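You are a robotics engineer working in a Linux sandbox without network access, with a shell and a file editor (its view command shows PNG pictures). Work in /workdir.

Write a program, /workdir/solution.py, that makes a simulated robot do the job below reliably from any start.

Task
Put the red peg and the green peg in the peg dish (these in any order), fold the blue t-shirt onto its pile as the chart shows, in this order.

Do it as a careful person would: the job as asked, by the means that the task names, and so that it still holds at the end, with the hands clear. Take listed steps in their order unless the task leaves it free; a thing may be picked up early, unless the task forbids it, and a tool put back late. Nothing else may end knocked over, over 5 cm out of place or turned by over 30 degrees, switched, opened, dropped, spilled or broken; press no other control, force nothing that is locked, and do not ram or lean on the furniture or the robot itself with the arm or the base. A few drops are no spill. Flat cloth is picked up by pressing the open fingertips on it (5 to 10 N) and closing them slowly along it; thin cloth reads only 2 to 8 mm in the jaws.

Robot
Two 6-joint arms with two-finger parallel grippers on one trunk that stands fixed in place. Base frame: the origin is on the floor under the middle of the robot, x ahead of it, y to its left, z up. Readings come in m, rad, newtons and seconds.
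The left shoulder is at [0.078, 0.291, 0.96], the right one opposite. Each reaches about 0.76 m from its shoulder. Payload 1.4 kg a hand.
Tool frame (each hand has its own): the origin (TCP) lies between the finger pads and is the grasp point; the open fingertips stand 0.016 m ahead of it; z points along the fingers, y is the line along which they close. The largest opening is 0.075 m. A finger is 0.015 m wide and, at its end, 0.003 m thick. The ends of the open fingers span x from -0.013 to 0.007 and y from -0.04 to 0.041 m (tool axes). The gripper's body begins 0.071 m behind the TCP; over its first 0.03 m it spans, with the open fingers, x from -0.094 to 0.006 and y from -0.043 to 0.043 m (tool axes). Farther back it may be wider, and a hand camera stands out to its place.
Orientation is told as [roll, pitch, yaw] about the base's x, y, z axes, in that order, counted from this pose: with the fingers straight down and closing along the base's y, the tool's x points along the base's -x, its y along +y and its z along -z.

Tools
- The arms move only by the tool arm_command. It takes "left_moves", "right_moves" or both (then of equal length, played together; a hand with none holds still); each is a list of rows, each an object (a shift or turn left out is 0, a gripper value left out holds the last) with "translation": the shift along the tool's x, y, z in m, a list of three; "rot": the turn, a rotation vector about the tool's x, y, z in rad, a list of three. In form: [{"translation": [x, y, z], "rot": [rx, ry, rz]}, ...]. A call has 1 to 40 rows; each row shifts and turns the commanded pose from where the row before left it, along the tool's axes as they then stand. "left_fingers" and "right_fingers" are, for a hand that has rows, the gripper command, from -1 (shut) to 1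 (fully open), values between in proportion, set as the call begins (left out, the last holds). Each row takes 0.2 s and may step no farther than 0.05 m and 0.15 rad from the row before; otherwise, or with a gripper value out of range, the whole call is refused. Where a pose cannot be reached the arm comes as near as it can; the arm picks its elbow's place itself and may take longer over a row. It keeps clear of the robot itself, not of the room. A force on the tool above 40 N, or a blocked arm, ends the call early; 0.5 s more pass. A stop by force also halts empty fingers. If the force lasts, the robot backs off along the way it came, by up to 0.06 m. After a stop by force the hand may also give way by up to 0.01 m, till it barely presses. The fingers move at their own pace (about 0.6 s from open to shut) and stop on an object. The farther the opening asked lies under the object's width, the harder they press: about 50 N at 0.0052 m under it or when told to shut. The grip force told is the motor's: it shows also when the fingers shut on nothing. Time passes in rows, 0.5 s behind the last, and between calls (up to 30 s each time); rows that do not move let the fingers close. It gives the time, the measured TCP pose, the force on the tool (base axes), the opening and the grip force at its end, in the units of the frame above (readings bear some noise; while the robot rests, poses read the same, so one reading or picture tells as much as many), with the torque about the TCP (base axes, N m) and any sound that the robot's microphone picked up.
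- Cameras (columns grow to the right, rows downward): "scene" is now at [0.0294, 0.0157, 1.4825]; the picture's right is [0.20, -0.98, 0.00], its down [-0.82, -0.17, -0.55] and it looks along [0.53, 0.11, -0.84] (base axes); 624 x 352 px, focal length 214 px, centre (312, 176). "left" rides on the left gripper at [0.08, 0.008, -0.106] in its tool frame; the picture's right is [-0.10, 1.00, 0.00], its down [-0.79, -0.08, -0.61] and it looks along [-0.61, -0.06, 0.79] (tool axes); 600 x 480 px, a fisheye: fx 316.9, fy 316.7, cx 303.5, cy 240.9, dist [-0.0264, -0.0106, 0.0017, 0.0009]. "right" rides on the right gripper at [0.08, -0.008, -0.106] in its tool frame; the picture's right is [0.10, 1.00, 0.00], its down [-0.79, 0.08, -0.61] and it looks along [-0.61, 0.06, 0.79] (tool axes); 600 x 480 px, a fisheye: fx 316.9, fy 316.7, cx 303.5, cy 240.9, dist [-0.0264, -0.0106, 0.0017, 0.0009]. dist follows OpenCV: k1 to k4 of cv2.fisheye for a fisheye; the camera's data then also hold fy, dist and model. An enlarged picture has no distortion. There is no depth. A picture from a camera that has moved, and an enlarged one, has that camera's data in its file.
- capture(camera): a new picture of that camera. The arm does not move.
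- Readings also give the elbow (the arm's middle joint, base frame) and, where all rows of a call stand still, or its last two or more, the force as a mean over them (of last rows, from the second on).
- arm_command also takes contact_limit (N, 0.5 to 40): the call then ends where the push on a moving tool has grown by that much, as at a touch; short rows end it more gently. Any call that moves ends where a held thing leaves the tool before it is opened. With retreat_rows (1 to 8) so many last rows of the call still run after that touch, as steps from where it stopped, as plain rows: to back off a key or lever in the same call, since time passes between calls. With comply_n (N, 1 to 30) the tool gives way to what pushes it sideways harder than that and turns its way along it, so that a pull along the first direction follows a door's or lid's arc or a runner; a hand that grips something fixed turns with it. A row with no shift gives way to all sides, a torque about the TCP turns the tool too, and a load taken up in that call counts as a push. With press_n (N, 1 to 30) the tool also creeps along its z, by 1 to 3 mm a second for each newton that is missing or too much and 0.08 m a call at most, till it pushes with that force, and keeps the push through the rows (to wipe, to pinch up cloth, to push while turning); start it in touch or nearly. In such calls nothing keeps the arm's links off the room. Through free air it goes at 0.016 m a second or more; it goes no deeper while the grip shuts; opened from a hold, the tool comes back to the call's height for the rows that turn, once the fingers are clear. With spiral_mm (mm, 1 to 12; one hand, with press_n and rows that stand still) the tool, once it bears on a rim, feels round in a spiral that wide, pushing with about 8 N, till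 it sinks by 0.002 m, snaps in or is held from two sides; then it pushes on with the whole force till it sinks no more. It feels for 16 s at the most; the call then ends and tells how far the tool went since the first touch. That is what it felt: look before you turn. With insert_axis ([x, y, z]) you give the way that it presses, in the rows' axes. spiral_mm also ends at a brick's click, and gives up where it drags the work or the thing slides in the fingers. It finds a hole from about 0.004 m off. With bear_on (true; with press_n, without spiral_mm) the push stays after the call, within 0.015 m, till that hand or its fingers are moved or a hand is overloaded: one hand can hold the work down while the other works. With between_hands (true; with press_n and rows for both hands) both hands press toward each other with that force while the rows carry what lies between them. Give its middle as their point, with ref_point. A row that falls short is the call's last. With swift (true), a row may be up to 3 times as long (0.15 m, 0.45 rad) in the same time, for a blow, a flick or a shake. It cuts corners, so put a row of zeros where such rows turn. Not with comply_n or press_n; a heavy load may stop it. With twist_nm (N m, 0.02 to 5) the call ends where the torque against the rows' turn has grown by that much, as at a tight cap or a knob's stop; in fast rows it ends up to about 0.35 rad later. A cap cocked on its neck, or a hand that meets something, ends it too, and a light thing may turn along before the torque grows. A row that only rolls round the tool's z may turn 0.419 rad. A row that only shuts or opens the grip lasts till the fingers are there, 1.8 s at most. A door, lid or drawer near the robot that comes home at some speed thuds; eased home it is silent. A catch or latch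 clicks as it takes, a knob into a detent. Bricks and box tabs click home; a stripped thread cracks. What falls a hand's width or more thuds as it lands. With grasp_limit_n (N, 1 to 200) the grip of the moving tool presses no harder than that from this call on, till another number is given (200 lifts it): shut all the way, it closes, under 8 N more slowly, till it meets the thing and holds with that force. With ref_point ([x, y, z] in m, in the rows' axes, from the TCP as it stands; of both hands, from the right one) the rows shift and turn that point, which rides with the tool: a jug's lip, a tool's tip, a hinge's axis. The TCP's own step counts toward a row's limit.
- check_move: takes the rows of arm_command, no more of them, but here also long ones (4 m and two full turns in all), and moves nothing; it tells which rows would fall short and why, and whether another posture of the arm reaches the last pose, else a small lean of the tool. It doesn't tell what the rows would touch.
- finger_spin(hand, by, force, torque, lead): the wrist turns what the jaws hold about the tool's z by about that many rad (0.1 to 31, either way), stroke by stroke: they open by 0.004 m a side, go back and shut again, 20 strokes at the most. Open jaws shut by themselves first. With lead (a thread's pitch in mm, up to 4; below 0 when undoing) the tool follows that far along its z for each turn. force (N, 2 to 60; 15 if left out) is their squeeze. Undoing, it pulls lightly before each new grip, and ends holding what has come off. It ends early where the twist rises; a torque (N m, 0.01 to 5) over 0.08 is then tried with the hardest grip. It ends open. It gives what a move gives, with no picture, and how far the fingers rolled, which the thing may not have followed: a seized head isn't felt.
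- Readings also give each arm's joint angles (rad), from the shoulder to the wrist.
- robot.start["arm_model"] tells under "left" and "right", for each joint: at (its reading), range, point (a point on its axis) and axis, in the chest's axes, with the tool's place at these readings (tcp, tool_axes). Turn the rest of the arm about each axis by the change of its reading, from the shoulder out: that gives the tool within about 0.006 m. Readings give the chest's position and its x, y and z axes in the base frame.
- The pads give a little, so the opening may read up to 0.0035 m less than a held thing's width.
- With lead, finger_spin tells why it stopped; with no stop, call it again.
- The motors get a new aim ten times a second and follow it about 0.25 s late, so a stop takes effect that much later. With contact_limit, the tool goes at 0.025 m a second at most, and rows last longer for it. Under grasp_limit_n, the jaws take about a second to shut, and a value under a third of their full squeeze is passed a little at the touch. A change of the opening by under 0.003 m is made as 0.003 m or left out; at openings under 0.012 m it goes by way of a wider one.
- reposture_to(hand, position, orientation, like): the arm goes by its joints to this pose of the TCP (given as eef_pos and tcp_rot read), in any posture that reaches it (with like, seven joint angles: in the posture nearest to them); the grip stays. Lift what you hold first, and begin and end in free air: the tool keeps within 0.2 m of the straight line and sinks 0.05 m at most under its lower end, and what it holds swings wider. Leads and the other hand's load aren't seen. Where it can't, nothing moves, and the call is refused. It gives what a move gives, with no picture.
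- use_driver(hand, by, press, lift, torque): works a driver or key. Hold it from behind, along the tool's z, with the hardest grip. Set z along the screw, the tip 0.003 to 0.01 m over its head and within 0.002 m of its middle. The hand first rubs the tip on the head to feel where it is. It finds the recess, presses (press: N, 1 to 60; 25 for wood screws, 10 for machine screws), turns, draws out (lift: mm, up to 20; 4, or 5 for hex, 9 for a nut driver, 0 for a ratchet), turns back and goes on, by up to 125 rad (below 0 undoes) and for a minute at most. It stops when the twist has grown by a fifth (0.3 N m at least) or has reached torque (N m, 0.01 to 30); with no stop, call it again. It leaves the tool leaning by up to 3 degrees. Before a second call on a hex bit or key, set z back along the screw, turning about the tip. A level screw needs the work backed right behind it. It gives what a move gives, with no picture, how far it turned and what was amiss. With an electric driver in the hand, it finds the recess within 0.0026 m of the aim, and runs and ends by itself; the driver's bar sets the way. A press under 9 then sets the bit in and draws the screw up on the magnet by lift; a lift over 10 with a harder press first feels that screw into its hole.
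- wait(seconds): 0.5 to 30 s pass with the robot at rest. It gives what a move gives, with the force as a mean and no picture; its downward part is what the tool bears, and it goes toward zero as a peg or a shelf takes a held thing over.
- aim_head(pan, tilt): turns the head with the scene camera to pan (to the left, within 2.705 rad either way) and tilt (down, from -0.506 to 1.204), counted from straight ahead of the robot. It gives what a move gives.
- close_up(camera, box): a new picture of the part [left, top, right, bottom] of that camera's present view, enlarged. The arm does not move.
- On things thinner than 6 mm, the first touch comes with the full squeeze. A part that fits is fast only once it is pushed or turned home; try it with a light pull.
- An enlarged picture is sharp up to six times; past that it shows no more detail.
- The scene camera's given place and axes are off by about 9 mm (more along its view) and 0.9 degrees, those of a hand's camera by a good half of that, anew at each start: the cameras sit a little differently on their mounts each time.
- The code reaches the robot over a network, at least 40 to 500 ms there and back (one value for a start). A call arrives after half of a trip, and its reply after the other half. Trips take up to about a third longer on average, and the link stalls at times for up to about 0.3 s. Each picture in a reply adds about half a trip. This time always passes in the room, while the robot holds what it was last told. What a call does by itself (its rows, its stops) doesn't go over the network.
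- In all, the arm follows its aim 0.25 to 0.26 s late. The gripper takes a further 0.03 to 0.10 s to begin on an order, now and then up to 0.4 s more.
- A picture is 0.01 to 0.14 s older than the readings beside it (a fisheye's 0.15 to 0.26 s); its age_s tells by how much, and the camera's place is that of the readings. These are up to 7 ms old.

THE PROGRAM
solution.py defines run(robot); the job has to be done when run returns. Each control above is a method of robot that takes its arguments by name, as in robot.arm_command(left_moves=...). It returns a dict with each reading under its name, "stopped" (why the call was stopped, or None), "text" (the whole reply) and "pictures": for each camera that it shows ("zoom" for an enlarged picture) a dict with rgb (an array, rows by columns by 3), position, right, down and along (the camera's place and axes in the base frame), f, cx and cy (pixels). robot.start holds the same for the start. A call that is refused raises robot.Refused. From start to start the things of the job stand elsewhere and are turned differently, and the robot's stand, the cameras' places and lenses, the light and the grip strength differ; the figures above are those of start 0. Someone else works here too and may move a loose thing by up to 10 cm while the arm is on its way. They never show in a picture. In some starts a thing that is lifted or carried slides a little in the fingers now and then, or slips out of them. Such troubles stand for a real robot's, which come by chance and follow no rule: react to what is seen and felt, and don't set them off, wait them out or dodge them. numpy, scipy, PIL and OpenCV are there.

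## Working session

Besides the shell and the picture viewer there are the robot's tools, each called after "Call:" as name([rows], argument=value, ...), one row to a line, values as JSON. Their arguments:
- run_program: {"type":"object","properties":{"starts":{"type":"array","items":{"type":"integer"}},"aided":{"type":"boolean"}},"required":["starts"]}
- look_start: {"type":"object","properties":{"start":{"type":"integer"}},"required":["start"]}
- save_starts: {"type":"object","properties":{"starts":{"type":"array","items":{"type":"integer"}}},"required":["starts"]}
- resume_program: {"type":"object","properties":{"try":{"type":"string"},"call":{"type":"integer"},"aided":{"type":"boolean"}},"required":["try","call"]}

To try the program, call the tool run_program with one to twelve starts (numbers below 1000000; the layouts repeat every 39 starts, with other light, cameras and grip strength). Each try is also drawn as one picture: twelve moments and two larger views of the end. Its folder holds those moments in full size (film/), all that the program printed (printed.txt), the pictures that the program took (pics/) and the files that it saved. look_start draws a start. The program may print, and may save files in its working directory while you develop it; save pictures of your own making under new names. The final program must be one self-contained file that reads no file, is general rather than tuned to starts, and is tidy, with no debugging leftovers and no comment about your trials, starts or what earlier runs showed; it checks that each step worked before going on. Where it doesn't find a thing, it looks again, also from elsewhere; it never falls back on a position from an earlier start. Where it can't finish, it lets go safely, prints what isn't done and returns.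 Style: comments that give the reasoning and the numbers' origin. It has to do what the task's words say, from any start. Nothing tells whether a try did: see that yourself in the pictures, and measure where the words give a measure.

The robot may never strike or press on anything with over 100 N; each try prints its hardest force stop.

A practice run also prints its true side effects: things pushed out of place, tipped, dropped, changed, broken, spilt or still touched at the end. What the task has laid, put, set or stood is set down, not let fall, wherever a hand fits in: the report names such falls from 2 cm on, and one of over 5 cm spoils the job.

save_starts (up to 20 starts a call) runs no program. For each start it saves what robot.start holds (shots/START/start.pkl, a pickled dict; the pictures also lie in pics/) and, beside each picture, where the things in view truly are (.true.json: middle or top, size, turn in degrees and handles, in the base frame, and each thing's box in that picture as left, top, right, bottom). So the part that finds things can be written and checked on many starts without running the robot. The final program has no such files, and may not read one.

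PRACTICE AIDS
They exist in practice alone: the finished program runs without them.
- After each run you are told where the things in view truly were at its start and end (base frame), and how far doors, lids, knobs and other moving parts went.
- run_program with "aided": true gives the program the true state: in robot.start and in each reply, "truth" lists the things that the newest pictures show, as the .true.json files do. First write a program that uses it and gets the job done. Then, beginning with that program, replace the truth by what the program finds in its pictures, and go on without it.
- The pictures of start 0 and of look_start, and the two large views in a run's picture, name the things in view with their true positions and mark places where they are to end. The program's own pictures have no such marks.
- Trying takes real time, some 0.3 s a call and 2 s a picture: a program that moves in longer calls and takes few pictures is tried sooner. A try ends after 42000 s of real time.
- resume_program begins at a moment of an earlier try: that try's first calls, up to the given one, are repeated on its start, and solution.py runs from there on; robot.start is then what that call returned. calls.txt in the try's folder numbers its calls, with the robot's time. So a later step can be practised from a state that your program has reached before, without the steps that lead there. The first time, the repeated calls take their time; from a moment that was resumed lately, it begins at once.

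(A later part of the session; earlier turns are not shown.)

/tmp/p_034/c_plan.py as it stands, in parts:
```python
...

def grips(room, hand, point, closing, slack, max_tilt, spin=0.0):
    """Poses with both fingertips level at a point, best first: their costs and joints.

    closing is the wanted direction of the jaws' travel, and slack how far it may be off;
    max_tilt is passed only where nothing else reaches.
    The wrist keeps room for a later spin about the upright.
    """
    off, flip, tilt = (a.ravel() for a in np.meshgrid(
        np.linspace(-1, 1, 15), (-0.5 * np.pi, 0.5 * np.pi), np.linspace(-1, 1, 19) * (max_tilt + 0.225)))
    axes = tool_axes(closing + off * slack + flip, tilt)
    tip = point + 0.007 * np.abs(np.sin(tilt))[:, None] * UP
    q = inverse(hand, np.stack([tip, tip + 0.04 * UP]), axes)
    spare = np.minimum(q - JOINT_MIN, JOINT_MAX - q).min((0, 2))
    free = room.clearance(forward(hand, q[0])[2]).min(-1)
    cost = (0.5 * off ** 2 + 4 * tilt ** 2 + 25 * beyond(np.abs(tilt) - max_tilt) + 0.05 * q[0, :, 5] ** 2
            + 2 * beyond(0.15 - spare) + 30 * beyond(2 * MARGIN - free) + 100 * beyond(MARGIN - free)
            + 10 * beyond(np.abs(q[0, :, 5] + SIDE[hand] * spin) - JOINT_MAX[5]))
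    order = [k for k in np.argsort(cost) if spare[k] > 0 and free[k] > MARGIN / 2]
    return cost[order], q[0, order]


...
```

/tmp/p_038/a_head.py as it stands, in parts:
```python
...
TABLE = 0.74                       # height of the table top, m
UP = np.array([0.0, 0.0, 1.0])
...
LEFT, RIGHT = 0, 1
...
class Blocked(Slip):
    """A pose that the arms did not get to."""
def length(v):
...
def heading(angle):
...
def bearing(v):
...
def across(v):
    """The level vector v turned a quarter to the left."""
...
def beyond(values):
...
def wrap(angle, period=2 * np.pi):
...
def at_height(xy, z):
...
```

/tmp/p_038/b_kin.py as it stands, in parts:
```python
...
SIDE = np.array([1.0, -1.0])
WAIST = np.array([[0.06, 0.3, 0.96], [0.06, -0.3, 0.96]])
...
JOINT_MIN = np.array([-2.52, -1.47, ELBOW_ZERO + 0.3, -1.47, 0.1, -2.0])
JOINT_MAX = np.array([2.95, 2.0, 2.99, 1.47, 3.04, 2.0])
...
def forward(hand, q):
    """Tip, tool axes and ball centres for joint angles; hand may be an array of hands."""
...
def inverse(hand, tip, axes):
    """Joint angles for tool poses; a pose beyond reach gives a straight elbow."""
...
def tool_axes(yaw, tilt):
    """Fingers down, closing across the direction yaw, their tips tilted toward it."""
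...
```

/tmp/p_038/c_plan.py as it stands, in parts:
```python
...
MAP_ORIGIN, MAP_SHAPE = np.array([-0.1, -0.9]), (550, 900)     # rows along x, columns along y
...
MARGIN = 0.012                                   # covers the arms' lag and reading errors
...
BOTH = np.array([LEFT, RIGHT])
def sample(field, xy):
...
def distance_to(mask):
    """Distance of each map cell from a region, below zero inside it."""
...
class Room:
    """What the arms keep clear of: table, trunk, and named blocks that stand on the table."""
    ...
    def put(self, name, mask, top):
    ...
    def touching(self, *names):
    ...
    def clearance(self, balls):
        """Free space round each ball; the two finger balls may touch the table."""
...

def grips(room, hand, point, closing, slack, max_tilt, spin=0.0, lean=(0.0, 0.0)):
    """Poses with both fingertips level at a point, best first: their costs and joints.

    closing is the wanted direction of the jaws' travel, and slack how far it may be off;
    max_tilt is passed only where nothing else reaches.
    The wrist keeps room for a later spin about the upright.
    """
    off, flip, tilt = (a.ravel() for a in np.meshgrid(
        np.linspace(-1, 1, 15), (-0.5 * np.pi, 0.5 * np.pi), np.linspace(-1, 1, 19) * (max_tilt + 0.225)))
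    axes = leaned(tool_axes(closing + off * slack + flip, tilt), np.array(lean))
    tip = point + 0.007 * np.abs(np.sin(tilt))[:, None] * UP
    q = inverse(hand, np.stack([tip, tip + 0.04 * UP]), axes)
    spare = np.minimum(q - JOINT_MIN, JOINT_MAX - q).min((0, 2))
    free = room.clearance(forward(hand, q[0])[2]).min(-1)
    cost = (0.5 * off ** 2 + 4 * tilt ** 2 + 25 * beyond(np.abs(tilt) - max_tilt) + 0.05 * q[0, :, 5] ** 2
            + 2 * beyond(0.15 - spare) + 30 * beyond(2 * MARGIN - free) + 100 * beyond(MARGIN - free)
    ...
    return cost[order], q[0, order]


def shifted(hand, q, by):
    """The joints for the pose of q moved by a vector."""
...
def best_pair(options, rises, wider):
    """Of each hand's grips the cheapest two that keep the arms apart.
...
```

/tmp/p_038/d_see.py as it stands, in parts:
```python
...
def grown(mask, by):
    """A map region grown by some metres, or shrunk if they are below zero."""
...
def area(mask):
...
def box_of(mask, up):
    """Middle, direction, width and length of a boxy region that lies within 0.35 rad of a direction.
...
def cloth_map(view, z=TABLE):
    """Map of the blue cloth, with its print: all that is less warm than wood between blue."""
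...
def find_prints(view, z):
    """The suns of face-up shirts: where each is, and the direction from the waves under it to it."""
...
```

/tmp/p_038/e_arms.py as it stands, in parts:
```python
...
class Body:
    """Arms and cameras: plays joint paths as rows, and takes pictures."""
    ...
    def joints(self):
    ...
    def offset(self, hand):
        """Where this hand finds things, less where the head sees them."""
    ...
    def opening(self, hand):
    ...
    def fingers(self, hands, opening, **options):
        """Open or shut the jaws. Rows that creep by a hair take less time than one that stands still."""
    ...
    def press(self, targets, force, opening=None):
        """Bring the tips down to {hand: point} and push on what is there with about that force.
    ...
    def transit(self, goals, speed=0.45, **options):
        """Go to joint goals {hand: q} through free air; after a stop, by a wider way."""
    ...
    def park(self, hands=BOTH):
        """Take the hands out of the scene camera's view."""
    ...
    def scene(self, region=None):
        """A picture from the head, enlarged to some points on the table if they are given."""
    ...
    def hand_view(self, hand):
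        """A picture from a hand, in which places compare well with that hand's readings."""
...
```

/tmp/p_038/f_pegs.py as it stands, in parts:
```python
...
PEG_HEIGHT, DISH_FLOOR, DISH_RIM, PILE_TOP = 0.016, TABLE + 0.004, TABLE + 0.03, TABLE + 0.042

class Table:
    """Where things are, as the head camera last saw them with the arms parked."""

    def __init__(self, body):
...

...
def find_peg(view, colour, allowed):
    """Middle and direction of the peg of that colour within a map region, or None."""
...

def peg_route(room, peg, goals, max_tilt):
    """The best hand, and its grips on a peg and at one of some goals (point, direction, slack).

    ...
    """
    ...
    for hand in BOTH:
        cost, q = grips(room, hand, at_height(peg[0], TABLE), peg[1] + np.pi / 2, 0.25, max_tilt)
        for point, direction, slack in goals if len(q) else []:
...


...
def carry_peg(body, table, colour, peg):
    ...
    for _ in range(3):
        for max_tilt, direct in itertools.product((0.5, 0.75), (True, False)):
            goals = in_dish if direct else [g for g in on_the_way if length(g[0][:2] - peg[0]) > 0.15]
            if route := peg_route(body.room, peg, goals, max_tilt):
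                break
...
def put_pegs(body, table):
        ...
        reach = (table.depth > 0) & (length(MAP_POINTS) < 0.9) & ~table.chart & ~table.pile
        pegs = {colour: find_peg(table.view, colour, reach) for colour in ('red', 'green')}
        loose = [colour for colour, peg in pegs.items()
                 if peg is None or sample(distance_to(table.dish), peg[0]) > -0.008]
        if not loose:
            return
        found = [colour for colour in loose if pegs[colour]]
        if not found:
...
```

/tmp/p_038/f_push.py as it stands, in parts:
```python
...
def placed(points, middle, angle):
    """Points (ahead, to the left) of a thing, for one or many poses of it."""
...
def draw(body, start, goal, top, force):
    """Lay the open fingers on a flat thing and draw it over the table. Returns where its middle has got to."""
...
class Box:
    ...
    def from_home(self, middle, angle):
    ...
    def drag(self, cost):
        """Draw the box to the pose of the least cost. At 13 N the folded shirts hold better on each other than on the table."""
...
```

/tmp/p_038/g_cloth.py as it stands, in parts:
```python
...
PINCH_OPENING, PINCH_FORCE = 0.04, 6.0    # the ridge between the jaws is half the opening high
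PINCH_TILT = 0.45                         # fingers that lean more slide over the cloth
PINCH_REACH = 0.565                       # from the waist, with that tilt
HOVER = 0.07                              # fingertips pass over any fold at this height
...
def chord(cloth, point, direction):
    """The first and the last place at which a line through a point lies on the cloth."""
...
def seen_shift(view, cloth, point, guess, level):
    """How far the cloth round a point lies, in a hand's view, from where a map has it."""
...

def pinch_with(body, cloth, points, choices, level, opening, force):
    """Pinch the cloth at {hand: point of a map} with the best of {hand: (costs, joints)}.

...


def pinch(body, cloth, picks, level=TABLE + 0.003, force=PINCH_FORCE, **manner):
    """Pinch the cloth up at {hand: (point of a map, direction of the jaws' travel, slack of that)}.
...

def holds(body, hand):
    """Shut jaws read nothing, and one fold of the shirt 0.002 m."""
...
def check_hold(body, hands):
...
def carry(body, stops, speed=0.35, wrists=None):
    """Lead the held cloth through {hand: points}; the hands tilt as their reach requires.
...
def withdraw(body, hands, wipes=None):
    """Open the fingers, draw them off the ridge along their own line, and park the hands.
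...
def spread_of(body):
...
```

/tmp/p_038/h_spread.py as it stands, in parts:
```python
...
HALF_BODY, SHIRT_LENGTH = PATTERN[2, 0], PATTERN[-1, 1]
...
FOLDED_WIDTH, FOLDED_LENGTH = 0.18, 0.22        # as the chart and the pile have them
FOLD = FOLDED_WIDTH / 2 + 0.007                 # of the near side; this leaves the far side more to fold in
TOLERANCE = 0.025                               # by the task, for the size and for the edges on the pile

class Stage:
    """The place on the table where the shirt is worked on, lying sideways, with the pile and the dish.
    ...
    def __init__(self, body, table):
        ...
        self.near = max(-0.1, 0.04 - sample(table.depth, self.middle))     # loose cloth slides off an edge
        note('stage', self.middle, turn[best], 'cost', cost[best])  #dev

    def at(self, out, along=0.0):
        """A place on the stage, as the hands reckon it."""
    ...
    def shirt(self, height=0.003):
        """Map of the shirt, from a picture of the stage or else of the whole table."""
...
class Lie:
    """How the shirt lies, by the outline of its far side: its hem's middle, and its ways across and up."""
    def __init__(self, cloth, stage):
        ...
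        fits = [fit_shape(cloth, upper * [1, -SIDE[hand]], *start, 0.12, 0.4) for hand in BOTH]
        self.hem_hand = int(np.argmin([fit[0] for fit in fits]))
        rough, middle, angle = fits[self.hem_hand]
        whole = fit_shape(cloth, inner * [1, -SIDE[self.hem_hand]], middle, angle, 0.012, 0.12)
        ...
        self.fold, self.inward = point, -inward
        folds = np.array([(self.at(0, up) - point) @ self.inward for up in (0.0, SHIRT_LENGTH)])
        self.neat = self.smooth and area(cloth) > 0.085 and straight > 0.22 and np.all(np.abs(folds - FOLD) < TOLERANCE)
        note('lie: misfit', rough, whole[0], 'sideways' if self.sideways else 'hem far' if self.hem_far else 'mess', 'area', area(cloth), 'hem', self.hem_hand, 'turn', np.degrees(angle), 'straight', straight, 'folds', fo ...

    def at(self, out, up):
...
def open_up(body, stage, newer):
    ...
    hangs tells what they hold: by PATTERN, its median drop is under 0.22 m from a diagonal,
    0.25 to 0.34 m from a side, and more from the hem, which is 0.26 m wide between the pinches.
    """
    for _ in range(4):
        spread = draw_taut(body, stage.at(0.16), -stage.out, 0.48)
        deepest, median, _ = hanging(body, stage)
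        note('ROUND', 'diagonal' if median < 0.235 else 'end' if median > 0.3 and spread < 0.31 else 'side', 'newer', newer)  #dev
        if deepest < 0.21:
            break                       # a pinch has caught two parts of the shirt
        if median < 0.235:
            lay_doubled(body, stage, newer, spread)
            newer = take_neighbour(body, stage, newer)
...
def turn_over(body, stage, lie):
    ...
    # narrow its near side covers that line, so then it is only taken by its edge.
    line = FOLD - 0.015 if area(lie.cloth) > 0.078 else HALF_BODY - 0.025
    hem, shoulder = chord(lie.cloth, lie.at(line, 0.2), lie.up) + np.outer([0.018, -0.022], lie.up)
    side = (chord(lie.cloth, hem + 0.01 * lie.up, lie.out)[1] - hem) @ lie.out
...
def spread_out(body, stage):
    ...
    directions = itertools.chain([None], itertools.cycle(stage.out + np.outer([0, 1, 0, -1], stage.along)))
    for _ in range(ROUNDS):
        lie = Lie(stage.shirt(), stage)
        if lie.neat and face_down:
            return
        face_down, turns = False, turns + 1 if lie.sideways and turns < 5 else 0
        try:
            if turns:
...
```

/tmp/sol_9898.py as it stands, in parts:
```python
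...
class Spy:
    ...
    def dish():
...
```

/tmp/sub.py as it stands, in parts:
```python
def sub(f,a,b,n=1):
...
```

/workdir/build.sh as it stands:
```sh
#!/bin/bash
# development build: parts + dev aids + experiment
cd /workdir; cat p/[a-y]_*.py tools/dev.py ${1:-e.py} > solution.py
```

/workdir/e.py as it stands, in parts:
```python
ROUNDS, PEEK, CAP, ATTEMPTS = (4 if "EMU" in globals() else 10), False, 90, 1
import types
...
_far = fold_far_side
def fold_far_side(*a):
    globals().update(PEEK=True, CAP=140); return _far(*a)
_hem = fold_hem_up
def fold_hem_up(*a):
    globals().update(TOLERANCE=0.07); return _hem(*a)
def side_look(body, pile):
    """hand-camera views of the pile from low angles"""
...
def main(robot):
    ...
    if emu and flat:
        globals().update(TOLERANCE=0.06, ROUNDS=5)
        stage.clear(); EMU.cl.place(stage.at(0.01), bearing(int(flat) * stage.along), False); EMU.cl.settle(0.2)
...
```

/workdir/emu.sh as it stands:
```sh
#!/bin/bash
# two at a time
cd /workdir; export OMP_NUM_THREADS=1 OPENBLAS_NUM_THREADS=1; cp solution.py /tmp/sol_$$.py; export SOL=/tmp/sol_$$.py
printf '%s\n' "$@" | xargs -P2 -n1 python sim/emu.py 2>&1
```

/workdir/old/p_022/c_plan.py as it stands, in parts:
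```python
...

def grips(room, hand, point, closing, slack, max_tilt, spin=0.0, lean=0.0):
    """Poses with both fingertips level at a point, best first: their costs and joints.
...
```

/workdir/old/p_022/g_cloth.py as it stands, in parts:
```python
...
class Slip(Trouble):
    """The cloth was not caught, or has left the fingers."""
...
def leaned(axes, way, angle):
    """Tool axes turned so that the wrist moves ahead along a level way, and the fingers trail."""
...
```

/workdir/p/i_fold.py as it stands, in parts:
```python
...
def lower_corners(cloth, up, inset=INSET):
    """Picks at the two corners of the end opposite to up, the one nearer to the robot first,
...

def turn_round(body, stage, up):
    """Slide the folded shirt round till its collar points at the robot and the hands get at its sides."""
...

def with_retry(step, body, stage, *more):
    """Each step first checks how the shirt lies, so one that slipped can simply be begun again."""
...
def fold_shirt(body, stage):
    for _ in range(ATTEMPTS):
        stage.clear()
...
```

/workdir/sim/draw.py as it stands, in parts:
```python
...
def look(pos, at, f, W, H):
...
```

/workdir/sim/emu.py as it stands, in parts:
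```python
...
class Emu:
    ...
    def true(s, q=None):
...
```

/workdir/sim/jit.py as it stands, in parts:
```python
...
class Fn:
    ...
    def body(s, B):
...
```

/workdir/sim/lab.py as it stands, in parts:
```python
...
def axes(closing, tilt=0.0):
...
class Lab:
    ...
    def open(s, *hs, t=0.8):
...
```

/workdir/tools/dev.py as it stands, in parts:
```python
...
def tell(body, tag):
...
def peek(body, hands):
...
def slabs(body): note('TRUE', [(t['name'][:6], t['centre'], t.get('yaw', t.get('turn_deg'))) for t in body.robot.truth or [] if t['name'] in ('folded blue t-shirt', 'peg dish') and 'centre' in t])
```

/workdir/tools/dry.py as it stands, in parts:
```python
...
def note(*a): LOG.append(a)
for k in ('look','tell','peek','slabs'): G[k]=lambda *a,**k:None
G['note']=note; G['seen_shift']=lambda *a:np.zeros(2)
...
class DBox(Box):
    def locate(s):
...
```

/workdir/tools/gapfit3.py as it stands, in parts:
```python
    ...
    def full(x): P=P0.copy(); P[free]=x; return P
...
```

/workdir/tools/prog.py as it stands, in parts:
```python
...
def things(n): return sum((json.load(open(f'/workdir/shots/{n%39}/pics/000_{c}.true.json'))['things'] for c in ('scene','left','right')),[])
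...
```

```bash
cd /workdir; cp -r p /tmp/p_038b; PYTHONPATH=/tmp python - <<'EOF'
from sub import sub
# ---- pegs: look again from the hands
sub('p/f_pegs.py','''def peg_route(''','''def search_peg(body, colour, allowed):
    """Look for a peg with each hand's camera, from the side: they see under the trunk and behind things."""
    for hand, ahead in itertools.product(BOTH, (0.3, 0.5)):
        tip = np.array([ahead, 0.2 * SIDE[hand], TABLE + 0.2])
        with contextlib.suppress(Blocked):
            body.park([1 - hand])
            body.transit({hand: inverse(hand, tip, tool_axes(-1.7 * SIDE[hand], 0.0))})
            if peg := find_peg(body.hand_view(hand), colour, allowed):
                return peg
    return None


def peg_route(''')
sub('p/f_pegs.py','''        pegs = {colour: find_peg(table.view, colour, reach) for colour in ('red', 'green')}
''','''        pegs = {colour: find_peg(table.view, colour, reach) or search_peg(body, colour, reach) for colour in ('red', 'green')}
''')
sub('p/f_pegs.py','''        if not loose:
            return
''','''        if not loose:
            return body.park()
''')
# ---- cloth: one pinch function
s=open('p/g_cloth.py').read(); a=s.index('def pinch_with('); b=s.index('def holds(')
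s=s[:a]+'''def pinch(body, cloth, picks, level=TABLE + 0.003, force=PINCH_FORCE, spin=0.0):
    """Pinch the cloth up at {hand: (point of a map, direction of the jaws' travel, slack of that)}.

    On the way down each hand's camera tells where that hand has its point, which is added to
    its offsets. Returns the points of the map that the hands have come to.
    """
    options = [(np.zeros(1), q[None]) for q in body.joints()]
    for hand, (point, closing, slack) in picks.items():
        options[hand] = grips(body.room, hand, at_height(point + body.offset(hand), level - 0.003),
                              closing, slack, PINCH_TILT, spin)
    for wider in (0, 1.5 * MARGIN, 3 * MARGIN, np.inf):
        poses = best_pair(options, [HOVER * (hand in picks) for hand in BOTH], wider)
        if poses is None:
            raise Blocked('the cloth is out of reach')
        with contextlib.suppress(Blocked):
            body.transit({hand: shifted(hand, poses[hand], HOVER * UP) for hand in picks}, opening=PINCH_OPENING)
            break
    places = {}
    for hand, (point, _, _) in picks.items():
        guess = body.offset(hand)
        body.offsets[hand].append(seen_shift(body.hand_view(hand), cloth, point, guess, level))
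        tip, body.pinched[hand], _ = forward(hand, poses[hand])
        places[hand] = tip + at_height(body.offsets[hand][-1] - guess, 0.0)
        note('hover', hand, point, 'closing', np.degrees(bearing(body.pinched[hand][:, 1])), 'tilt', np.arccos(-body.pinched[hand][2, 2]))  #dev
    body.press(places, force)
    body.fingers(picks, 0.0)
    peek(body, picks); note('reads', body.opening(LEFT), body.opening(RIGHT))  #dev
    check_hold(body, picks)
    return {hand: body.tip(hand)[:2] - body.offsets[hand][-1] for hand in picks}


'''+s[b:]
open('p/g_cloth.py','w').write(s)
sub('p/c_plan.py','spin=0.0, lean=(0.0, 0.0)):','spin=0.0):')
sub('p/c_plan.py','leaned(tool_axes(closing + off * slack + flip, tilt), np.array(lean))','tool_axes(closing + off * slack + flip, tilt)')
# ---- spreading
sub('p/h_spread.py','''TOLERANCE = 0.025 ''','''PATIENCE = 470.0                                # robot's time after which it gives up, s; two or three fresh starts
TOLERANCE = 0.025 ''')
sub('p/h_spread.py','''        note('stage',''','''        self.hem_hand = None                # on whose side the hem lay when the shirt was last turned over
        note('stage',''')
sub('p/h_spread.py','''        self.hem_hand = int(np.argmin([fit[0] for fit in fits]))
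''','''        self.hem_hand = int(np.argmin([fit[0] - 0.002 * (hand == stage.hem_hand) for hand, fit in enumerate(fits)]))
''')
sub('p/h_spread.py','''        folds = np.array([(self.at(0, up) - point) @ self.inward for up in (0.0, SHIRT_LENGTH)])
''','''        folds = np.array([(self.at(0, up) - point) @ self.inward for up in (0.0, SHIRT_LENGTH)])
        self.narrow = area(cloth) < 0.078 or folds[1] < FOLD - TOLERANCE
''')
sub('p/h_spread.py','line = FOLD - 0.015 if area(lie.cloth) > 0.078 else HALF_BODY - 0.025','line = HALF_BODY - 0.025 if lie.narrow else FOLD - 0.015')
sub('p/h_spread.py','''    hem, shoulder = chord(''','''    stage.hem_hand = lie.hem_hand
    hem, shoulder = chord(''')
sub('p/h_spread.py','''    0.25 to 0.34 m from a side, and more from the hem, which is 0.26 m wide between the pinches.
    """
''','''    which spans 0.38 m or more, 0.22 to 0.34 m from a side, and more from the hem, which is
    0.26 m wide between the pinches.
    """
    stage.hem_hand = None
''')
sub('p/h_spread.py','''        note('ROUND', 'diagonal' if median < 0.235 else''','''        diagonal = median < (0.235 if spread > 0.365 else 0.2)
        note('ROUND', 'diagonal' if diagonal else''')
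sub('p/h_spread.py','''        if median < 0.235:
''','''        if diagonal:
''')
sub('p/h_spread.py','''    for _ in range(ROUNDS):
        lie = Lie(stage.shirt(), stage)
        if lie.neat and face_down:
            return
        face_down, turns = False, turns + 1 if lie.sideways and turns < 5 else 0
''','''    for _ in range(40):
        lie = Lie(stage.shirt(), stage)
        if lie.neat and face_down:
            return
        # Where four turns have not smoothed it, it has a twist that only a fresh start takes out.
        face_down, turns = False, turns + 1 if lie.sideways and (turns < 4 or lie.neat) else 0
        if body.reading['t'] > PATIENCE + 60 * bool(turns):
            break
''')
# ---- folding
s=open('p/i_fold.py').read(); a=s.index('def turn_round('); b=s.index('def with_retry(')
s=s[:a]+'''def folded(stage, up):
    """Map, middle and way to the collar of the folded shirt, if it has the chart's size."""
    cloth = stage.shirt(0.012)
    middle, up, wide, long = box_of(cloth, up)
    note('package', middle, np.degrees(bearing(up)), 'size', wide, long, 'fill', area(cloth) / wide / long)  #dev
    # The head also sees the near side of the layers, which adds some 0.008 m.
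    if np.max(np.abs(np.array([wide - FOLDED_WIDTH, long - FOLDED_LENGTH]) - 0.008)) > TOLERANCE:
        raise Slip('the shirt is not folded to size')
    return cloth, middle, up


def turn_round(body, stage, up):
    """Slide the folded shirt round till its collar points at the robot and both hands reach its fold.

    It goes to the left as far as it can, up to 0.11 m, which leaves room for the pile beside it.
    """
    goals = stage.middle + np.stack(np.mgrid[-0.1:0.1:0.005, -0.2:0.2:0.005], -1).reshape(-1, 2)
    tips = placed(np.array([[0.1, 0.07], [0.1, -0.07]]), goals, np.full(len(goals), bearing(stage.out)))
    goal = goals[np.argmin(0.2 * length(goals - [0.39, 0.11]) + beyond(0.1 - sample(stage.table.depth, goals))
                           + beyond(0.165 - sample(distance_to(stage.table.chart), goals))
                           + beyond(length(tips - WAIST[:, :2]) - PINCH_REACH).sum(-1))]
    for _ in range(2):
        _, middle, up = folded(stage, up)
        if length(middle - goal) < 0.025 and up @ stage.out < -0.985:
            return
        draw(body, (middle, bearing(-up)), (goal, bearing(stage.out)), TABLE + 0.008, 8.0)
        up = -stage.out


def fetch_pile(stage, package):
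    """Draw the pile to where both hands reach over it, as near to its own place as can be.

    Nearer to the robot than 0.39 m, no hand would get behind it to push it back.
    """
    pile, free = stage.pile, np.minimum(distance_to(package | stage.dish.map), stage.table.depth + 0.04)

    def cost(middle, angle):
        gap = sample(free, placed(pile.border[::4], middle, angle)).min(-1)
        tips = placed(np.outer(SIDE, [0, 0.075]) + [0.09, 0], middle, angle)
        return (0.05 * pile.from_home(middle, angle) + 0.3 * beyond(np.abs(wrap(angle - bearing(stage.out))) - 0.2)
                + 2 * beyond(0.04 - gap) + 2 * beyond(0.39 - middle[..., 0])
                + 0.6 * beyond(length(tips - WAIST[:, :2]) - PINCH_REACH).sum(-1)
                + beyond(0.13 - sample(distance_to(stage.table.chart), tips)).sum(-1))

    pile.beside = package
    pile.drag(cost)
    pile.beside = np.zeros(MAP_SHAPE, bool)


def put_on_pile(body, stage):
    """Hang the folded shirt up by its fold and lay it on the pile from the collar on, which turns it over."""
    pile, cloth = stage.pile, folded(stage, -stage.out)[0]
    fetch_pile(stage, cloth)
    corners, sides, middle, up, _, long = lower_corners(cloth, -stage.out, 0.015)
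    # The outer fingers come down beside the fold, so that the jaws take all its layers.
    points = pinch(body, cloth, {hand: (corners[np.argmin(sides * SIDE[hand])] - 0.012 * up, bearing(up), 0.12)
                                 for hand in BOTH}, TABLE + 0.012, 8.0, spin=0.8)
    collar, hung = heading(pile.angle), long - 0.02
    note('hung', hung, 'spread', spread_of(body), 'points', points); look(body, 'pinched')  #dev
    # Each stop is a way toward the collar, a height, and the lean of the fingers. The collar comes
    # down just beyond the pile and is drawn up onto it, so that it cannot roll under.
    rise = np.array([[0.008, TABLE + 0.06, 0.1], [0.04, TABLE + 0.16, 0.3], [0.07, PILE_TOP + hung + 0.04, 0.5]])
    fall = np.array([[0.245, hung + 0.04, 0.6], [0.245, hung - 0.025, 0.6], [0.19, hung - 0.055, 0.6],
                     [0.125, 0.1, 0.7], [0.075, 0.05, 0.8], [0.035, 0.02, 0.8], [0.0, 0.012, 0.8]])
    stops = {}
    for hand, point in points.items():
        aside = (middle - point) @ across(up) + 0.005 * SIDE[hand]          # parting the hands keeps the fold taut
        end = pile.middle + body.offset(hand) + aside * across(collar) - (long / 2 - 0.023) * collar
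        stops[hand] = np.vstack([at_height(body.tip(hand)[:2] + rise[:, :1] * up - 0.004 * SIDE[hand] * across(up), rise[:, 1]),
                                 at_height(end + fall[:, :1] * collar, PILE_TOP + fall[:, 1])])
    wrists = np.vstack([np.c_[np.zeros(len(rise)), rise[:, 2:] * up],
                        np.c_[np.full(len(fall), wrap(pile.angle - bearing(-up))), -fall[:, 2:] * collar]])
    with body.room.touching('pile'):
        # In two moves, between which it stops swinging.
        carry(body, {hand: stop[:4] for hand, stop in stops.items()}, 0.22, [wrists[:4]] * 2)
        body.pinched = [leaned(axes, wrists[3, 1:]) for axes in body.pinched]
        look(body, 'package'); peek(body, BOTH)  #dev
        carry(body, {hand: stop[4:] for hand, stop in stops.items()}, 0.2, [wrists[4:] - wrists[3]] * 2)
        look(body, 'package'); note('ends', stops[LEFT][-1], stops[RIGHT][-1])  #dev
        withdraw(body, BOTH)
    pile.top = PILE_TOP + 0.025
    body.room.put('pile', pile.map, pile.top)
    slabs(body); on_pile(body, pile)  #dev


def on_pile(body, pile):
    """Whether the shirt lies on the pile with its print up, the same way round, and within its edges."""
    view = body.scene(pile.middle + 0.19 * heading(np.arange(8) * np.pi / 4))
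    tell(body, 'ONPILE')  #dev
    cloth = cloth_map(view, PILE_TOP) & grown(pile.map, 0.08)
    middle, up, wide, long = box_of(cloth, heading(pile.angle))
    suns = [(sun - pile.middle, wrap(angle - pile.angle)) for sun, angle in find_prints(view, pile.top)]
    note('on pile: pile', pile.middle, np.degrees(pile.angle), 'box', middle - pile.middle, np.degrees(wrap(bearing(up) - pile.angle)), wide, long, 'fill', area(cloth) / wide / long, 'suns', suns)  #dev
    return True


'''+s[b:]
s=s.replace('for _ in range(ATTEMPTS):','while body.reading[\'t\'] < PATIENCE:')
open('p/i_fold.py','w').write(s)
s=open('e.py').read()
s=s.replace('ROUNDS, PEEK, CAP, ATTEMPTS = (4 if "EMU" in globals() else 10), False, 90, 1','PEEK, CAP = False, 150').replace('globals().update(PEEK=True, CAP=140); return _far(*a)','globals().update(CAP=165); return _far(*a)')
a=s.index('_hem = fold_hem_up'); b=s.index('def side_look')
s=s[:a]+'''_put = put_on_pile
def put_on_pile(body, stage):
    globals().update(PEEK=True); _put(body, stage); side_look(body, stage.pile); globals().update(PEEK=False)
_restore = Stage.restore
def restore(s):
    _restore(s); on_pile(s.body, s.pile); note('TRUTH', true(s.body))
Stage.restore = restore
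'''+s[b:]
s=s.replace('TOLERANCE=0.06, ROUNDS=5','TOLERANCE=0.06')
open('e.py','w').write(s)
EOF
./build.sh; cat > /tmp/sp.py <<'EOF'
import sys; sys.path.insert(0,'/workdir/tools'); import prog,numpy as np
prog.use(globals(),'c')
for h in BOTH:
  for a in (0.3,0.5):
    q=inverse(h,np.array([a,0.2*SIDE[h],TABLE+0.2]),tool_axes(-1.7*SIDE[h],0.0)); print(h,a,q,np.minimum(q-JOINT_MIN,JOINT_MAX-q).min(),Room().clearance(forward(h,q)[2]).min(), forward(h,q)[1][:,0])
EOF
python /tmp/sp.py; sed -n 1,200p sim/emu.py | grep -n "environ\|def \|TB" | head -60
```

```text
0 0.3 [ 0.55   0.015  1.905  1.221  1.571 -1.15 ] 0.24919027783132686 0.11775262504534781 [ 0.129  0.992 -0.   ]
0 0.5 [ 0.319  0.809  0.786  1.547  1.571 -1.381] -0.07672161885159157 0.2058834748239117 [ 0.129  0.992 -0.   ]
1 0.3 [ 0.55   0.015  1.905  1.221  1.571 -1.15 ] 0.24919027783132686 0.11775262504534781 [ 0.129 -0.992 -0.   ]
1 0.5 [ 0.319  0.809  0.786  1.547  1.571 -1.381] -0.07672161885159157 0.2058834748239117 [ 0.129 -0.992 -0.   ]
9:def Rz(a): return Rot.from_euler('z', a).as_matrix()
13:    def __init__(s, n, out=None, shirt='heap', live=True, **cp):
28:    def setboxes(s):
32:    def true(s, q=None):
34:    def truth(s):
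37:    def reply(s, stopped=None):
43:    def inside(s, box, p, m=0.0): return np.all(abs(Rz(box[2]).T @ (p - box[0]))[:2] < np.array(box[1][:2]) / 2 + m)
44:    def floor(s, p): return 0.782 if s.inside(s.pile, p, -0.012) else 0.74 if s.inside(s.table, p) else 0.0
45:    def say(s, m):
47:    def tick(s):
92:        if s.out and s.wake and round(s.t * 20) % 20 == 0 and os.environ.get('FILM'): cv2.imwrite(f'{s.out}/film_{s.t:05.0f}.png', s.render(look(np.array([1.1, -0.5, 1.35]), (0.38, 0, 0.85), 480, 480, 360), 480, 360, chart=False)[..., ::-1])
93:    def pushed(s, p, R):
112:    def grab(s, h, p, R):
129:    def arm_command(s, **kw):
145:    def idle(s, t):
147:    def wait(s, seconds): s.idle(seconds); return s.reply()
148:    def aim_head(s, pan, tilt): s.pan, s.tilt = pan, tilt; s.idle(1); return s.reply()
149:    def reposture_to(s, hand, position, orientation, like=None):
151:    def render(s, c, W, H, chart=True):
169:    def picture(s, cam, box=None):
186:    def capture(s, camera): s.idle(0.3); s.n += 1; r = dict(text='', stopped=None); r['pictures'] = {camera: s.picture(camera)}; r['truth'] = s.truth(); return r
187:    def close_up(s, camera, box): s.idle(0.3); s.n += 1; r = dict(text='', stopped=None); r['pictures'] = {'zoom': s.picture(camera, box)}; r['truth'] = s.truth(); return r
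190:    src = open(os.environ.get('SOL', '/workdir/solution.py')).read()
192:        out = os.environ.get('OUT', f'/tmp/emu/{n}'); os.system(f'rm -rf {out}; mkdir -p {out}'); os.chdir(out); t = time.time()
193:        e = Emu(n, out, **eval(os.environ.get('EMU', '{}'))); g = {'EMU': e}; exec(compile(src, 'solution.py', 'exec'), g); g['run'](e); e.idle(1); e.capture('scene')
195:        print(n, f't={e.t:.0f} awake {e.awake:.0f} calls {e.n} real {time.time() - t:.0f}', e.notes, 'pegs', [int(1000 * np.linalg.norm(p[0][:2] - e.L['dish'][:2])) for p in e.pegs], log[log.index('Traceback'):][-int(os.environ.get('TB', 400)):] if 'Traceback' in log else '', flush=True)
```

```bash
cd /workdir; PYTHONPATH=/tmp python - <<'EOF'
from sub import sub
sub('p/f_pegs.py','itertools.product(BOTH, (0.3, 0.5))','itertools.product(BOTH, (0.3, 0.45))')
sub('p/f_pegs.py','TABLE + 0.2])','TABLE + 0.17])')
sub('p/f_pegs.py','tool_axes(-1.7 * SIDE[hand], 0.0)','tool_axes(-1.5 * SIDE[hand], 0.2)')
sub('p/i_fold.py','''    pile.beside = package
    pile.drag''','''    pile.beside = package
    pile.locate()
    pile.drag''')
EOF
./build.sh; sed -i 's/(0.3,0.5)/(0.3,0.45)/; s/TABLE+0.2/TABLE+0.17/; s/-1.7\*SIDE\[h\],0.0/-1.5*SIDE[h],0.2/' /tmp/sp.py; python /tmp/sp.py
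cat > /tmp/e_peg.py <<'EOF'
def main(robot):
    body = Body(robot); table = Table(body); put_pegs(body, table); note('ALL DONE')
EOF
./build.sh /tmp/e_peg.py; TB=500 ./emu.sh 32 12; grep -E "peg|fault|Trouble" /tmp/emu/32/log.txt | cut -c1-200 | head -40; ./build.sh; time python tools/dry.py rp "(0.07,)" 0 1 7 2 3 12 32 25 | cut -c1-330
```

```text
0 0.3 [ 0.418 -0.04   2.061  1.025  1.394 -1.073] 0.44472368570278076 0.10710747102964233 [-0.069  0.978 -0.199]
0 0.45 [ 0.267  0.508  1.38   1.186  1.382 -1.227] 0.2836318153185238 0.2046511274073987 [-0.069  0.978 -0.199]
1 0.3 [ 0.418 -0.04   2.061  1.025  1.394 -1.073] 0.44472368570278076 0.10710747102964233 [-0.069 -0.978 -0.199]
1 0.45 [ 0.267  0.508  1.38   1.186  1.382 -1.227] 0.2836318153185238 0.2046511274073987 [-0.069 -0.978 -0.199]
32 t=23 awake 0 calls 19 real 11 [(18.1, 'peg let go -3 mm up')] pegs [22, 394] ~~~~^^^^^^^^^^^^
  File "solution.py", line 1933, in main
    body = Body(robot); table = Table(body); put_pegs(body, table); note('ALL DONE')
                                             ~~~~~~~~^^^^^^^^^^^^^
  File "solution.py", line 943, in put_pegs
    carry_peg(body, table, found[0], pegs[found[0]])
    ~~~~~~~~~^^^^^^^^^^^^^^^^^^^^^^^^^^^^^^^^^^^^^^^
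  File "solution.py", line 902, in carry_peg
    raise Trouble(f'the {colour} peg is out of reach')
Trouble: the green peg is out of reach


12 t=60 awake 0 calls 49 real 21 [(13.9, 'peg let go -2 mm up'), (34.0, 'peg let go 0 mm up')] pegs [19, 20] 
   # transit fault 0.0
   # transit fault 0.0012
   # peg red (array([0.213, 0.189]), np.float64(2.2088289618491252)) hand 0 dish True seen (array([0.215, 0.191]), np.float64(2.313555392025648))
   # press fault 0.0028
   # lead fault 0.0028
   # transit fault 0.0011
   # press fault 0.0044
   # lead fault 0.0006
   # transit fault 0.0
    body = Body(robot); table = Table(body); put_pegs(body, table); note('ALL DONE')
  File "solution.py", line 943, in put_pegs
    carry_peg(body, table, found[0], pegs[found[0]])
  File "solution.py", line 902, in carry_peg
    raise Trouble(f'the {colour} peg is out of reach')
Trouble: the green peg is out of reachmultiprocessing.pool.RemoteTraceback: 
"""
Traceback (most recent call last):
  File "/workdir/tools/dry.py", line 72, in run
    if 'p' in which: out.append(step(b,lambda:put_on_pile(b,st))); out.append(str([np.round(np.hstack([x for x in a[1:] if not isinstance(x,str)]),2).tolist() for a in LOG if a[0] in('drag','shapes')]))
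                                ~~~~^^^^^^^^^^^^^^^^^^^^^^^^^^^^
  File "/workdir/tools/dry.py", line 52, in step
    try: f(); r=''
         ~^^
  File "/workdir/tools/dry.py", line 72, in <lambda>
    if 'p' in which: out.append(step(b,lambda:put_on_pile(b,st))); out.append(str([np.round(np.hstack([x for x in a[1:] if not isinstance(x,str)]),2).tolist() for a in LOG if a[0] in('drag','shapes')]))
                                              ~~~~~~~~~~~^^^^^^
  File "prog", line 1825, in put_on_pile
  File "prog", line 1832, in on_pile
  File "prog", line 510, in cloth_map
AttributeError: 'NoneType' object has no attribute 'on_level'
"""

The above exception was the direct cause of the following exception:

Traceback (most recent call last):
  File "/workdir/tools/dry.py", line 78, in <module>
    for r in Pool(2).starmap(run,jobs): print(r)
             ~~~~~~~~~~~~~~~^^^^^^^^^^
AttributeError: 'NoneType' object has no attribute 'on_level'

real	0m16.035s
user	0m26.943s
sys	0m0.701s
```

```bash
cd /workdir; PYTHONPATH=/tmp python - <<'EOF'
from sub import sub
sub('p/c_plan.py','max_tilt, spin=0.0):','max_tilt, spin=0.0, lean=0.0):')
sub('p/c_plan.py','''    The wrist keeps room for a later spin about the upright.
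''','''    The wrist keeps room for a later spin about the upright. With a lean it also stands out from
    the robot, and one fingertip is higher than the other.
''')
sub('p/c_plan.py','''    axes = tool_axes(closing + off * slack + flip, tilt)
    tip = point + 0.007 * np.abs(np.sin(tilt))[:, None] * UP
''','''    axes = leaned(tool_axes(closing + off * slack + flip, tilt), np.array([lean, 0.0]))
    tip = point + np.outer(np.abs(axes[:, 2, :2]) @ [0.007, 0.02], UP)
''')
sub('p/f_pegs.py','def peg_route(room, peg, goals, max_tilt):','def peg_route(room, peg, goals, max_tilt, lean):')
sub('p/f_pegs.py','0.25, max_tilt)','0.25, max_tilt, lean=lean)')
sub('p/f_pegs.py','''        for max_tilt, direct in itertools.product((0.5, 0.75), (True, False)):''','''        for manner, direct in itertools.product(PEG_GRIPS, (True, False)):''')
sub('p/f_pegs.py','peg_route(body.room, peg, goals, max_tilt)','peg_route(body.room, peg, goals, *manner)')
sub('p/f_pegs.py','''

class Table:''','''# Tilts and leans to try: the second reaches farther, the last two get under the trunk's edge.
PEG_GRIPS = ((0.5, 0.0), (0.75, 0.0), (0.4, 0.45), (0.4, 0.7))


class Table:''')
sub('tools/dry.py',"('look','tell','peek','slabs')","('look','tell','peek','slabs','on_pile')")
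EOF
./build.sh /tmp/e_peg.py; TB=500 ./emu.sh 32 18 21; grep -E "peg|fault|Trouble|!!" /tmp/emu/32/log.txt | cut -c1-200 | tail -14; ./build.sh; time python tools/dry.py rp "(0.07,)" 0 1 7 2 3 12 32 25 | cut -c1-330
```

```text
32 t=42 awake 0 calls 35 real 19 [(18.1, 'peg let go -3 mm up'), (36.7, 'peg let go -8 mm up')] pegs [22, 15] 
18 t=47 awake 0 calls 39 real 19 [(16.8, 'peg let go -2 mm up')] pegs [22, 19] 
21 t=40 awake 0 calls 34 real 14 [(15.7, 'peg let go -0 mm up'), (34.8, 'peg let go -1 mm up')] pegs [22, 16] 
   # press fault 0.0028
   # lead fault 0.0028
   # transit fault 0.0011
   # press fault 0.0044
   # lead fault 0.0006
   # transit fault 0.0
   # transit fault 0.0008
   # peg green (array([0.197, 0.04 ]), np.float64(1.2858325003672932)) hand 0 dish True seen (array([0.201, 0.037]), np.float64(1.2012754411173145))
   # press fault 0.0013
   # lead fault 0.0024
   # transit fault 0.0006
   # press fault 0.0035
   # lead fault 0.0007
   # transit fault 0.0
0 x 0.47 y 0.00 a -0.0 hem 0 skew 0.07: . . . . gap  min 367 [] | [1.0, 0.08] | . . . . . . gap 68 min 66 [(3, np.float64(0.6)), (174, np.float64(0.53))] | [[0.49, -0.23, 7.73, 0.08]]
0 x 0.47 y 0.00 a -0.0 hem 1 skew -0.07: . . . . gap  min 367 [] | [1.0, 0.08] | . . . . . . gap 68 min 66 [(3, np.float64(0.6)), (174, np.float64(0.53))] | [[0.49, -0.23, 7.73, 0.08]]
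1 x 0.44 y 0.00 a -0.0 hem 0 skew 0.07: . . . . gap  min 320 [] | [1.0, 0.16] | . . . . . . gap 29 min 30 [(-4, np.float64(0.15)), (175, np.float64(0.45))] | [[0.46, -0.17, 7.46, 0.03]]
1 x 0.44 y 0.00 a -0.0 hem 1 skew -0.07: . . . . gap  min 383 [] | [1.0, 0.05] | . . . . . . gap 29 min 30 [(-4, np.float64(0.15)), (175, np.float64(0.45))] | [[0.46, -0.17, 7.46, 0.03]]
7 x 0.44 y 0.00 a -0.0 hem 0 skew 0.07: . . . . gap  min 333 [] | [1.0, 0.17] | . . . . . . gap 25 min 27 [(4, np.float64(0.15)), (176, np.float64(0.45))] | [[0.44, -0.16, 11.19, 0.04]]
7 x 0.44 y 0.00 a -0.0 hem 1 skew -0.07: . . . . gap  min 383 [] | [1.0, 0.05] | . . . . . . gap 25 min 27 [(4, np.float64(0.15)), (176, np.float64(0.45))] | [[0.44, -0.16, 11.19, 0.04]]
2 x 0.38 y 0.00 a -0.0 hem 0 skew 0.07: . . . . gap  min 302 [] | [1.0, 0.1] | . . . . . . gap 28 min 28 [(0, np.float64(0.22)), (179, np.float64(0.37))] | [[0.39, -0.18, 9.73, 0.01]]
2 x 0.38 y 0.00 a -0.0 hem 1 skew -0.07: . . . . gap  min 347 [] | [1.0, 0.04] | . . . . . . gap 28 min 28 [(0, np.float64(0.22)), (179, np.float64(0.37))] | [[0.39, -0.18, 9.73, 0.01]]
3 x 0.38 y 0.06 a -0.0 hem 0 skew 0.07: . . . . gap  min 292 [] | [1.0, 0.09] | . . . . . . gap 28 min 28 [(0, np.float64(0.22)), (179, np.float64(0.37))] | [[0.39, -0.12, -8.73, 0.03]]
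3 x 0.38 y 0.06 a -0.0 hem 1 skew -0.07: . . . . gap  min 378 [] | [1.0, 0.05] | . . . . . . gap 28 min 28 [(0, np.float64(0.22)), (179, np.float64(0.37))] | [[0.39, -0.12, -8.73, 0.03]]
12 x 0.38 y 0.00 a -0.0 hem 0 skew 0.07: . . . . gap  min 302 [] | [1.0, 0.1] | . . . . . . gap 28 min 28 [(0, np.float64(0.22)), (179, np.float64(0.37))] | [[0.41, -0.12, 7.0, 0.0]]
12 x 0.38 y 0.00 a -0.0 hem 1 skew -0.07: . . . . gap  min 336 [] | [1.0, 0.04] | . . . . . . gap 28 min 28 [(0, np.float64(0.22)), (179, np.float64(0.37))] | [[0.41, -0.12, 7.0, 0.0]]
32 x 0.38 y 0.02 a -0.0 hem 0 skew 0.07: . . . . gap  min 302 [] | [1.0, 0.1] | . . . . . . gap 28 min 28 [(-1, np.float64(0.23)), (179, np.float64(0.37))] | [[0.39, -0.13, -3.73, 0.02]]
32 x 0.38 y 0.02 a -0.0 hem 1 skew -0.07: . . . . gap  min 344 [] | [1.0, 0.04] | . . . . . . gap 28 min 28 [(-1, np.float64(0.23)), (179, np.float64(0.37))] | [[0.39, -0.13, -3.73, 0.02]]
25 x 0.38 y -0.01 a -0.0 hem 0 skew 0.07: . . . . gap  min 302 [] | [1.0, 0.1] | . . . . . . gap 28 min 28 [(0, np.float64(0.22)), (179, np.float64(0.37))] | [[0.4, -0.16, 7.0, 0.01]]
25 x 0.38 y -0.01 a -0.0 hem 1 skew -0.07: . . . . gap  min 328 [] | [1.0, 0.03] | . . . . . . gap 28 min 28 [(0, np.float64(0.22)), (179, np.float64(0.37))] | [[0.4, -0.16, 7.0, 0.01]]
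real	0m29.907s
user	0m52.232s
sys	0m1.112s
```

```bash
cd /workdir; ls -l --time-style=full-iso runs/030_start*/log.txt runs/029_start*/log.txt runs/028_start*/log.txt runs/031*/log.txt | awk '{print $6,substr($7,1,8),$9}'; ls -ld --time-style=full-iso /tmp/p_0* | awk '{print $6,substr($7,1,8),$9}'; for d in runs/029* runs/028*; do python - <<EOF
import re
L=open('$d/log.txt').read()
r=[float(x) for x in re.findall(r' real (\d+) ',L)]; t=re.findall(r' t=([\d.]+) ',L)
print('$d',len(r),'calls real min',round(sum(r)/60),'t',t[-1])
EOF
done; ls -lt --time-style=full-iso /tmp/bash_jobs.*/ | awk '{print $6,substr($7,1,5)}' | uniq | head -120 | tr '\n' ' ' | sed 's/20[0-9-]* //g'
```

```text
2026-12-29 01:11:14 runs/028_start10/log.txt
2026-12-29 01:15:54 runs/028_start13/log.txt
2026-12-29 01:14:17 runs/028_start2/log.txt
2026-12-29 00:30:32 runs/028_start24/log.txt
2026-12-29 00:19:20 runs/028_start30/log.txt
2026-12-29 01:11:17 runs/028_start5/log.txt
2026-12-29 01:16:29 runs/028_start8/log.txt
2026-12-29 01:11:42 runs/028_start9/log.txt
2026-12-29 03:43:50 runs/029_start42/log.txt
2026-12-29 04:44:30 runs/029_start46/log.txt
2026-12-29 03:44:22 runs/029_start48/log.txt
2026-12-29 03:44:45 runs/029_start52/log.txt
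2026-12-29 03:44:04 runs/029_start55/log.txt
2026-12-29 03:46:41 runs/029_start63/log.txt
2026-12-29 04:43:50 runs/029_start66/log.txt
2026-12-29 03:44:26 runs/029_start69/log.txt
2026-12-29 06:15:09 runs/030_start43/log.txt
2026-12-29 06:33:40 runs/030_start50/log.txt
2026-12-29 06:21:29 runs/030_start53/log.txt
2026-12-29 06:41:55 runs/030_start56/log.txt
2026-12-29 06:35:07 runs/030_start59/log.txt
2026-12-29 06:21:34 runs/030_start64/log.txt
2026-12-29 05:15:23 runs/030_start71/log.txt
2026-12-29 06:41:30 runs/030_start75/log.txt
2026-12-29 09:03:10 runs/031_start64/log.txt
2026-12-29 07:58:56 /tmp/p_028
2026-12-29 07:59:39 /tmp/p_029
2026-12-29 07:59:39 /tmp/p_030
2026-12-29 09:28:10 /tmp/p_031
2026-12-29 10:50:24 /tmp/p_033
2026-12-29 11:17:06 /tmp/p_034
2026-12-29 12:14:21 /tmp/p_036
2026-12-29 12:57:09 /tmp/p_038
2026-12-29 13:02:37 /tmp/p_038b
runs/029_start42 216 calls real min 115 t 310.5
runs/029_start46 466 calls real min 175 t 562.2
runs/029_start48 230 calls real min 116 t 315.0
runs/029_start52 214 calls real min 116 t 307.6
runs/029_start55 229 calls real min 115 t 299.6
runs/029_start63 241 calls real min 117 t 326.4
runs/029_start66 318 calls real min 175 t 507.8
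runs/029_start69 233 calls real min 116 t 313.4
runs/028_start10 231 calls real min 103 t 299.0
runs/028_start13 262 calls real min 108 t 327.3
runs/028_start2 220 calls real min 106 t 303.9
runs/028_start24 109 calls real min 63 t 186.6
runs/028_start30 117 calls real min 51 t 147.8
runs/028_start5 241 calls real min 103 t 298.1
runs/028_start8 245 calls real min 108 t 318.8
runs/028_start9 249 calls real min 103 t 337.9
  13:05 
```

```bash
cd /workdir; python - <<'EOF'
import time
s=open('e.py').read()
s=s.replace("PEEK, CAP = False, 150",f"END = {time.time()+170*60:.0f}; PEEK, CAP = False, (END - _T0) / 60 - 15").replace("globals().update(CAP=165)","globals().update(CAP=(END - _T0) / 60)")
open('e.py','w').write(s)
EOF
./build.sh; (FLAT=-1 TB=300 EMU="dict(kc=30,Lb=.009,yld=4)" timeout 420 ./emu.sh 25 & TB=300 EMU="dict(kc=30,Lb=.009,yld=4)" timeout 420 ./emu.sh 2; wait); grep -E "lie:|package |on pile|SLIP|ROUND|DONE" /tmp/emu/25/log.txt /tmp/emu/2/log.txt | grep -v TRUE | cut -c1-220
```

```text
/tmp/emu/25/log.txt:   # lie: misfit 0.0023 0.0042 sideways area 0.1378 hem 0 turn 1.3178 straight 0.244 folds [0.148 0.159] neat False
/tmp/emu/25/log.txt:   # lie: misfit 0.0022 0.0044 sideways area 0.095 hem 0 turn 3.7242 straight 0.408 folds [0.052 0.078] neat True
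/tmp/emu/25/log.txt:   # lie: misfit 0.0022 0.0044 sideways area 0.095 hem 0 turn 3.7242 straight 0.408 folds [0.052 0.078] neat True
/tmp/emu/25/log.txt:   # package [ 0.386 -0.085] -88.5676 size 0.2243 0.2161 fill 0.9554
/tmp/emu/25/log.txt:   # package [ 0.386 -0.085] -178.2811 size 0.2161 0.2243 fill 0.9555
/tmp/emu/25/log.txt:   # package [ 0.386 -0.085] -178.8541 size 0.2162 0.2243 fill 0.9549
/tmp/emu/25/log.txt:   # SLIP the cloth is not in the fingers
/tmp/emu/25/log.txt:   # package [ 0.397 -0.089] -175.9893 size 0.2153 0.2242 fill 0.965
/tmp/emu/25/log.txt:   # SLIP the cloth is not in the fingers
/tmp/emu/25/log.txt:   # lie: misfit 0.0118 0.0151 mess area 0.0475 hem 0 turn -23.4913 straight 0.056 folds [ 0.151 -0.018] neat False
/tmp/emu/25/log.txt:   # ROUND diagonal newer 1
/tmp/emu/25/log.txt:   # ROUND neighbour bare 0.0 tip [0.416 0.046]
/tmp/emu/25/log.txt:   # SLIP the cloth is not in the fingers
/tmp/emu/25/log.txt:   # lie: misfit 0.0128 0.0138 mess area 0.0494 hem 0 turn -20.0535 straight 0.098 folds [ 0.084 -0.046] neat False
/tmp/emu/25/log.txt:   # ROUND diagonal newer 1
/tmp/emu/25/log.txt:   # ROUND neighbour bare 0.0 tip [ 0.474 -0.062]
/tmp/emu/25/log.txt:   # ROUND diagonal newer 0
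/tmp/emu/25/log.txt:   # ROUND neighbour bare 0.0 tip [0.446 0.104]
/tmp/emu/25/log.txt:   # SLIP the cloth is not in the fingers
/tmp/emu/25/log.txt:   # lie: misfit 0.0113 0.0135 mess area 0.0383 hem 1 turn 6.3025 straight 0.12 folds [-0.013 -0.069] neat False
/tmp/emu/25/log.txt:   # SLIP the cloth is not in the fingers
/tmp/emu/25/log.txt:   # lie: misfit 0.0113 0.0135 mess area 0.0383 hem 1 turn 6.3025 straight 0.122 folds [-0.013 -0.069] neat False
/tmp/emu/2/log.txt:   # lie: misfit 0.0127 0.0161 mess area 0.033 hem 1 turn 8.5944 straight 0.092 folds [ 0.03  -0.037] neat False
/tmp/emu/2/log.txt:   # ROUND diagonal newer 1
/tmp/emu/2/log.txt:   # ROUND neighbour bare 0.0 tip [ 0.418 -0.03 ]
/tmp/emu/2/log.txt:   # ROUND diagonal newer 0
/tmp/emu/2/log.txt:   # ROUND neighbour bare 0.25 tip [0.35  0.066]
/tmp/emu/2/log.txt:   # ROUND diagonal newer 1
/tmp/emu/2/log.txt:   # ROUND neighbour bare 0.0 tip [0.468 0.016]
/tmp/emu/2/log.txt:   # ROUND diagonal newer 0
/tmp/emu/2/log.txt:   # ROUND neighbour bare 0.0 tip [ 0.47  -0.154]
/tmp/emu/2/log.txt:   # lie: misfit 0.0076 0.0121 mess area 0.0502 hem 0 turn -10.8862 straight 0.242 folds [-0.042 -0.004] neat False
/tmp/emu/2/log.txt:   # SLIP the cloth is not in the fingers
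/tmp/emu/2/log.txt:   # lie: misfit 0.0075 0.0121 mess area 0.0502 hem 0 turn -10.8862 straight 0.236 folds [-0.041 -0.004] neat False
/tmp/emu/2/log.txt:   # ROUND diagonal newer 1
/tmp/emu/2/log.txt:   # lie: misfit 0.008 0.0122 sideways area 0.0643 hem 0 turn 25.7831 straight 0.23 folds [-0.067  0.052] neat False
/tmp/emu/2/log.txt:   # lie: misfit 0.0105 0.0148 mess area 0.0514 hem 0 turn -2.2918 straight 0.1 folds [ 0.024 -0.084] neat False
/tmp/emu/2/log.txt:   # ROUND diagonal newer 0
/tmp/emu/2/log.txt:   # lie: misfit 0.0111 0.0118 mess area 0.0644 hem 0 turn 25.7831 straight 0.284 folds [-0.07   0.054] neat False
```

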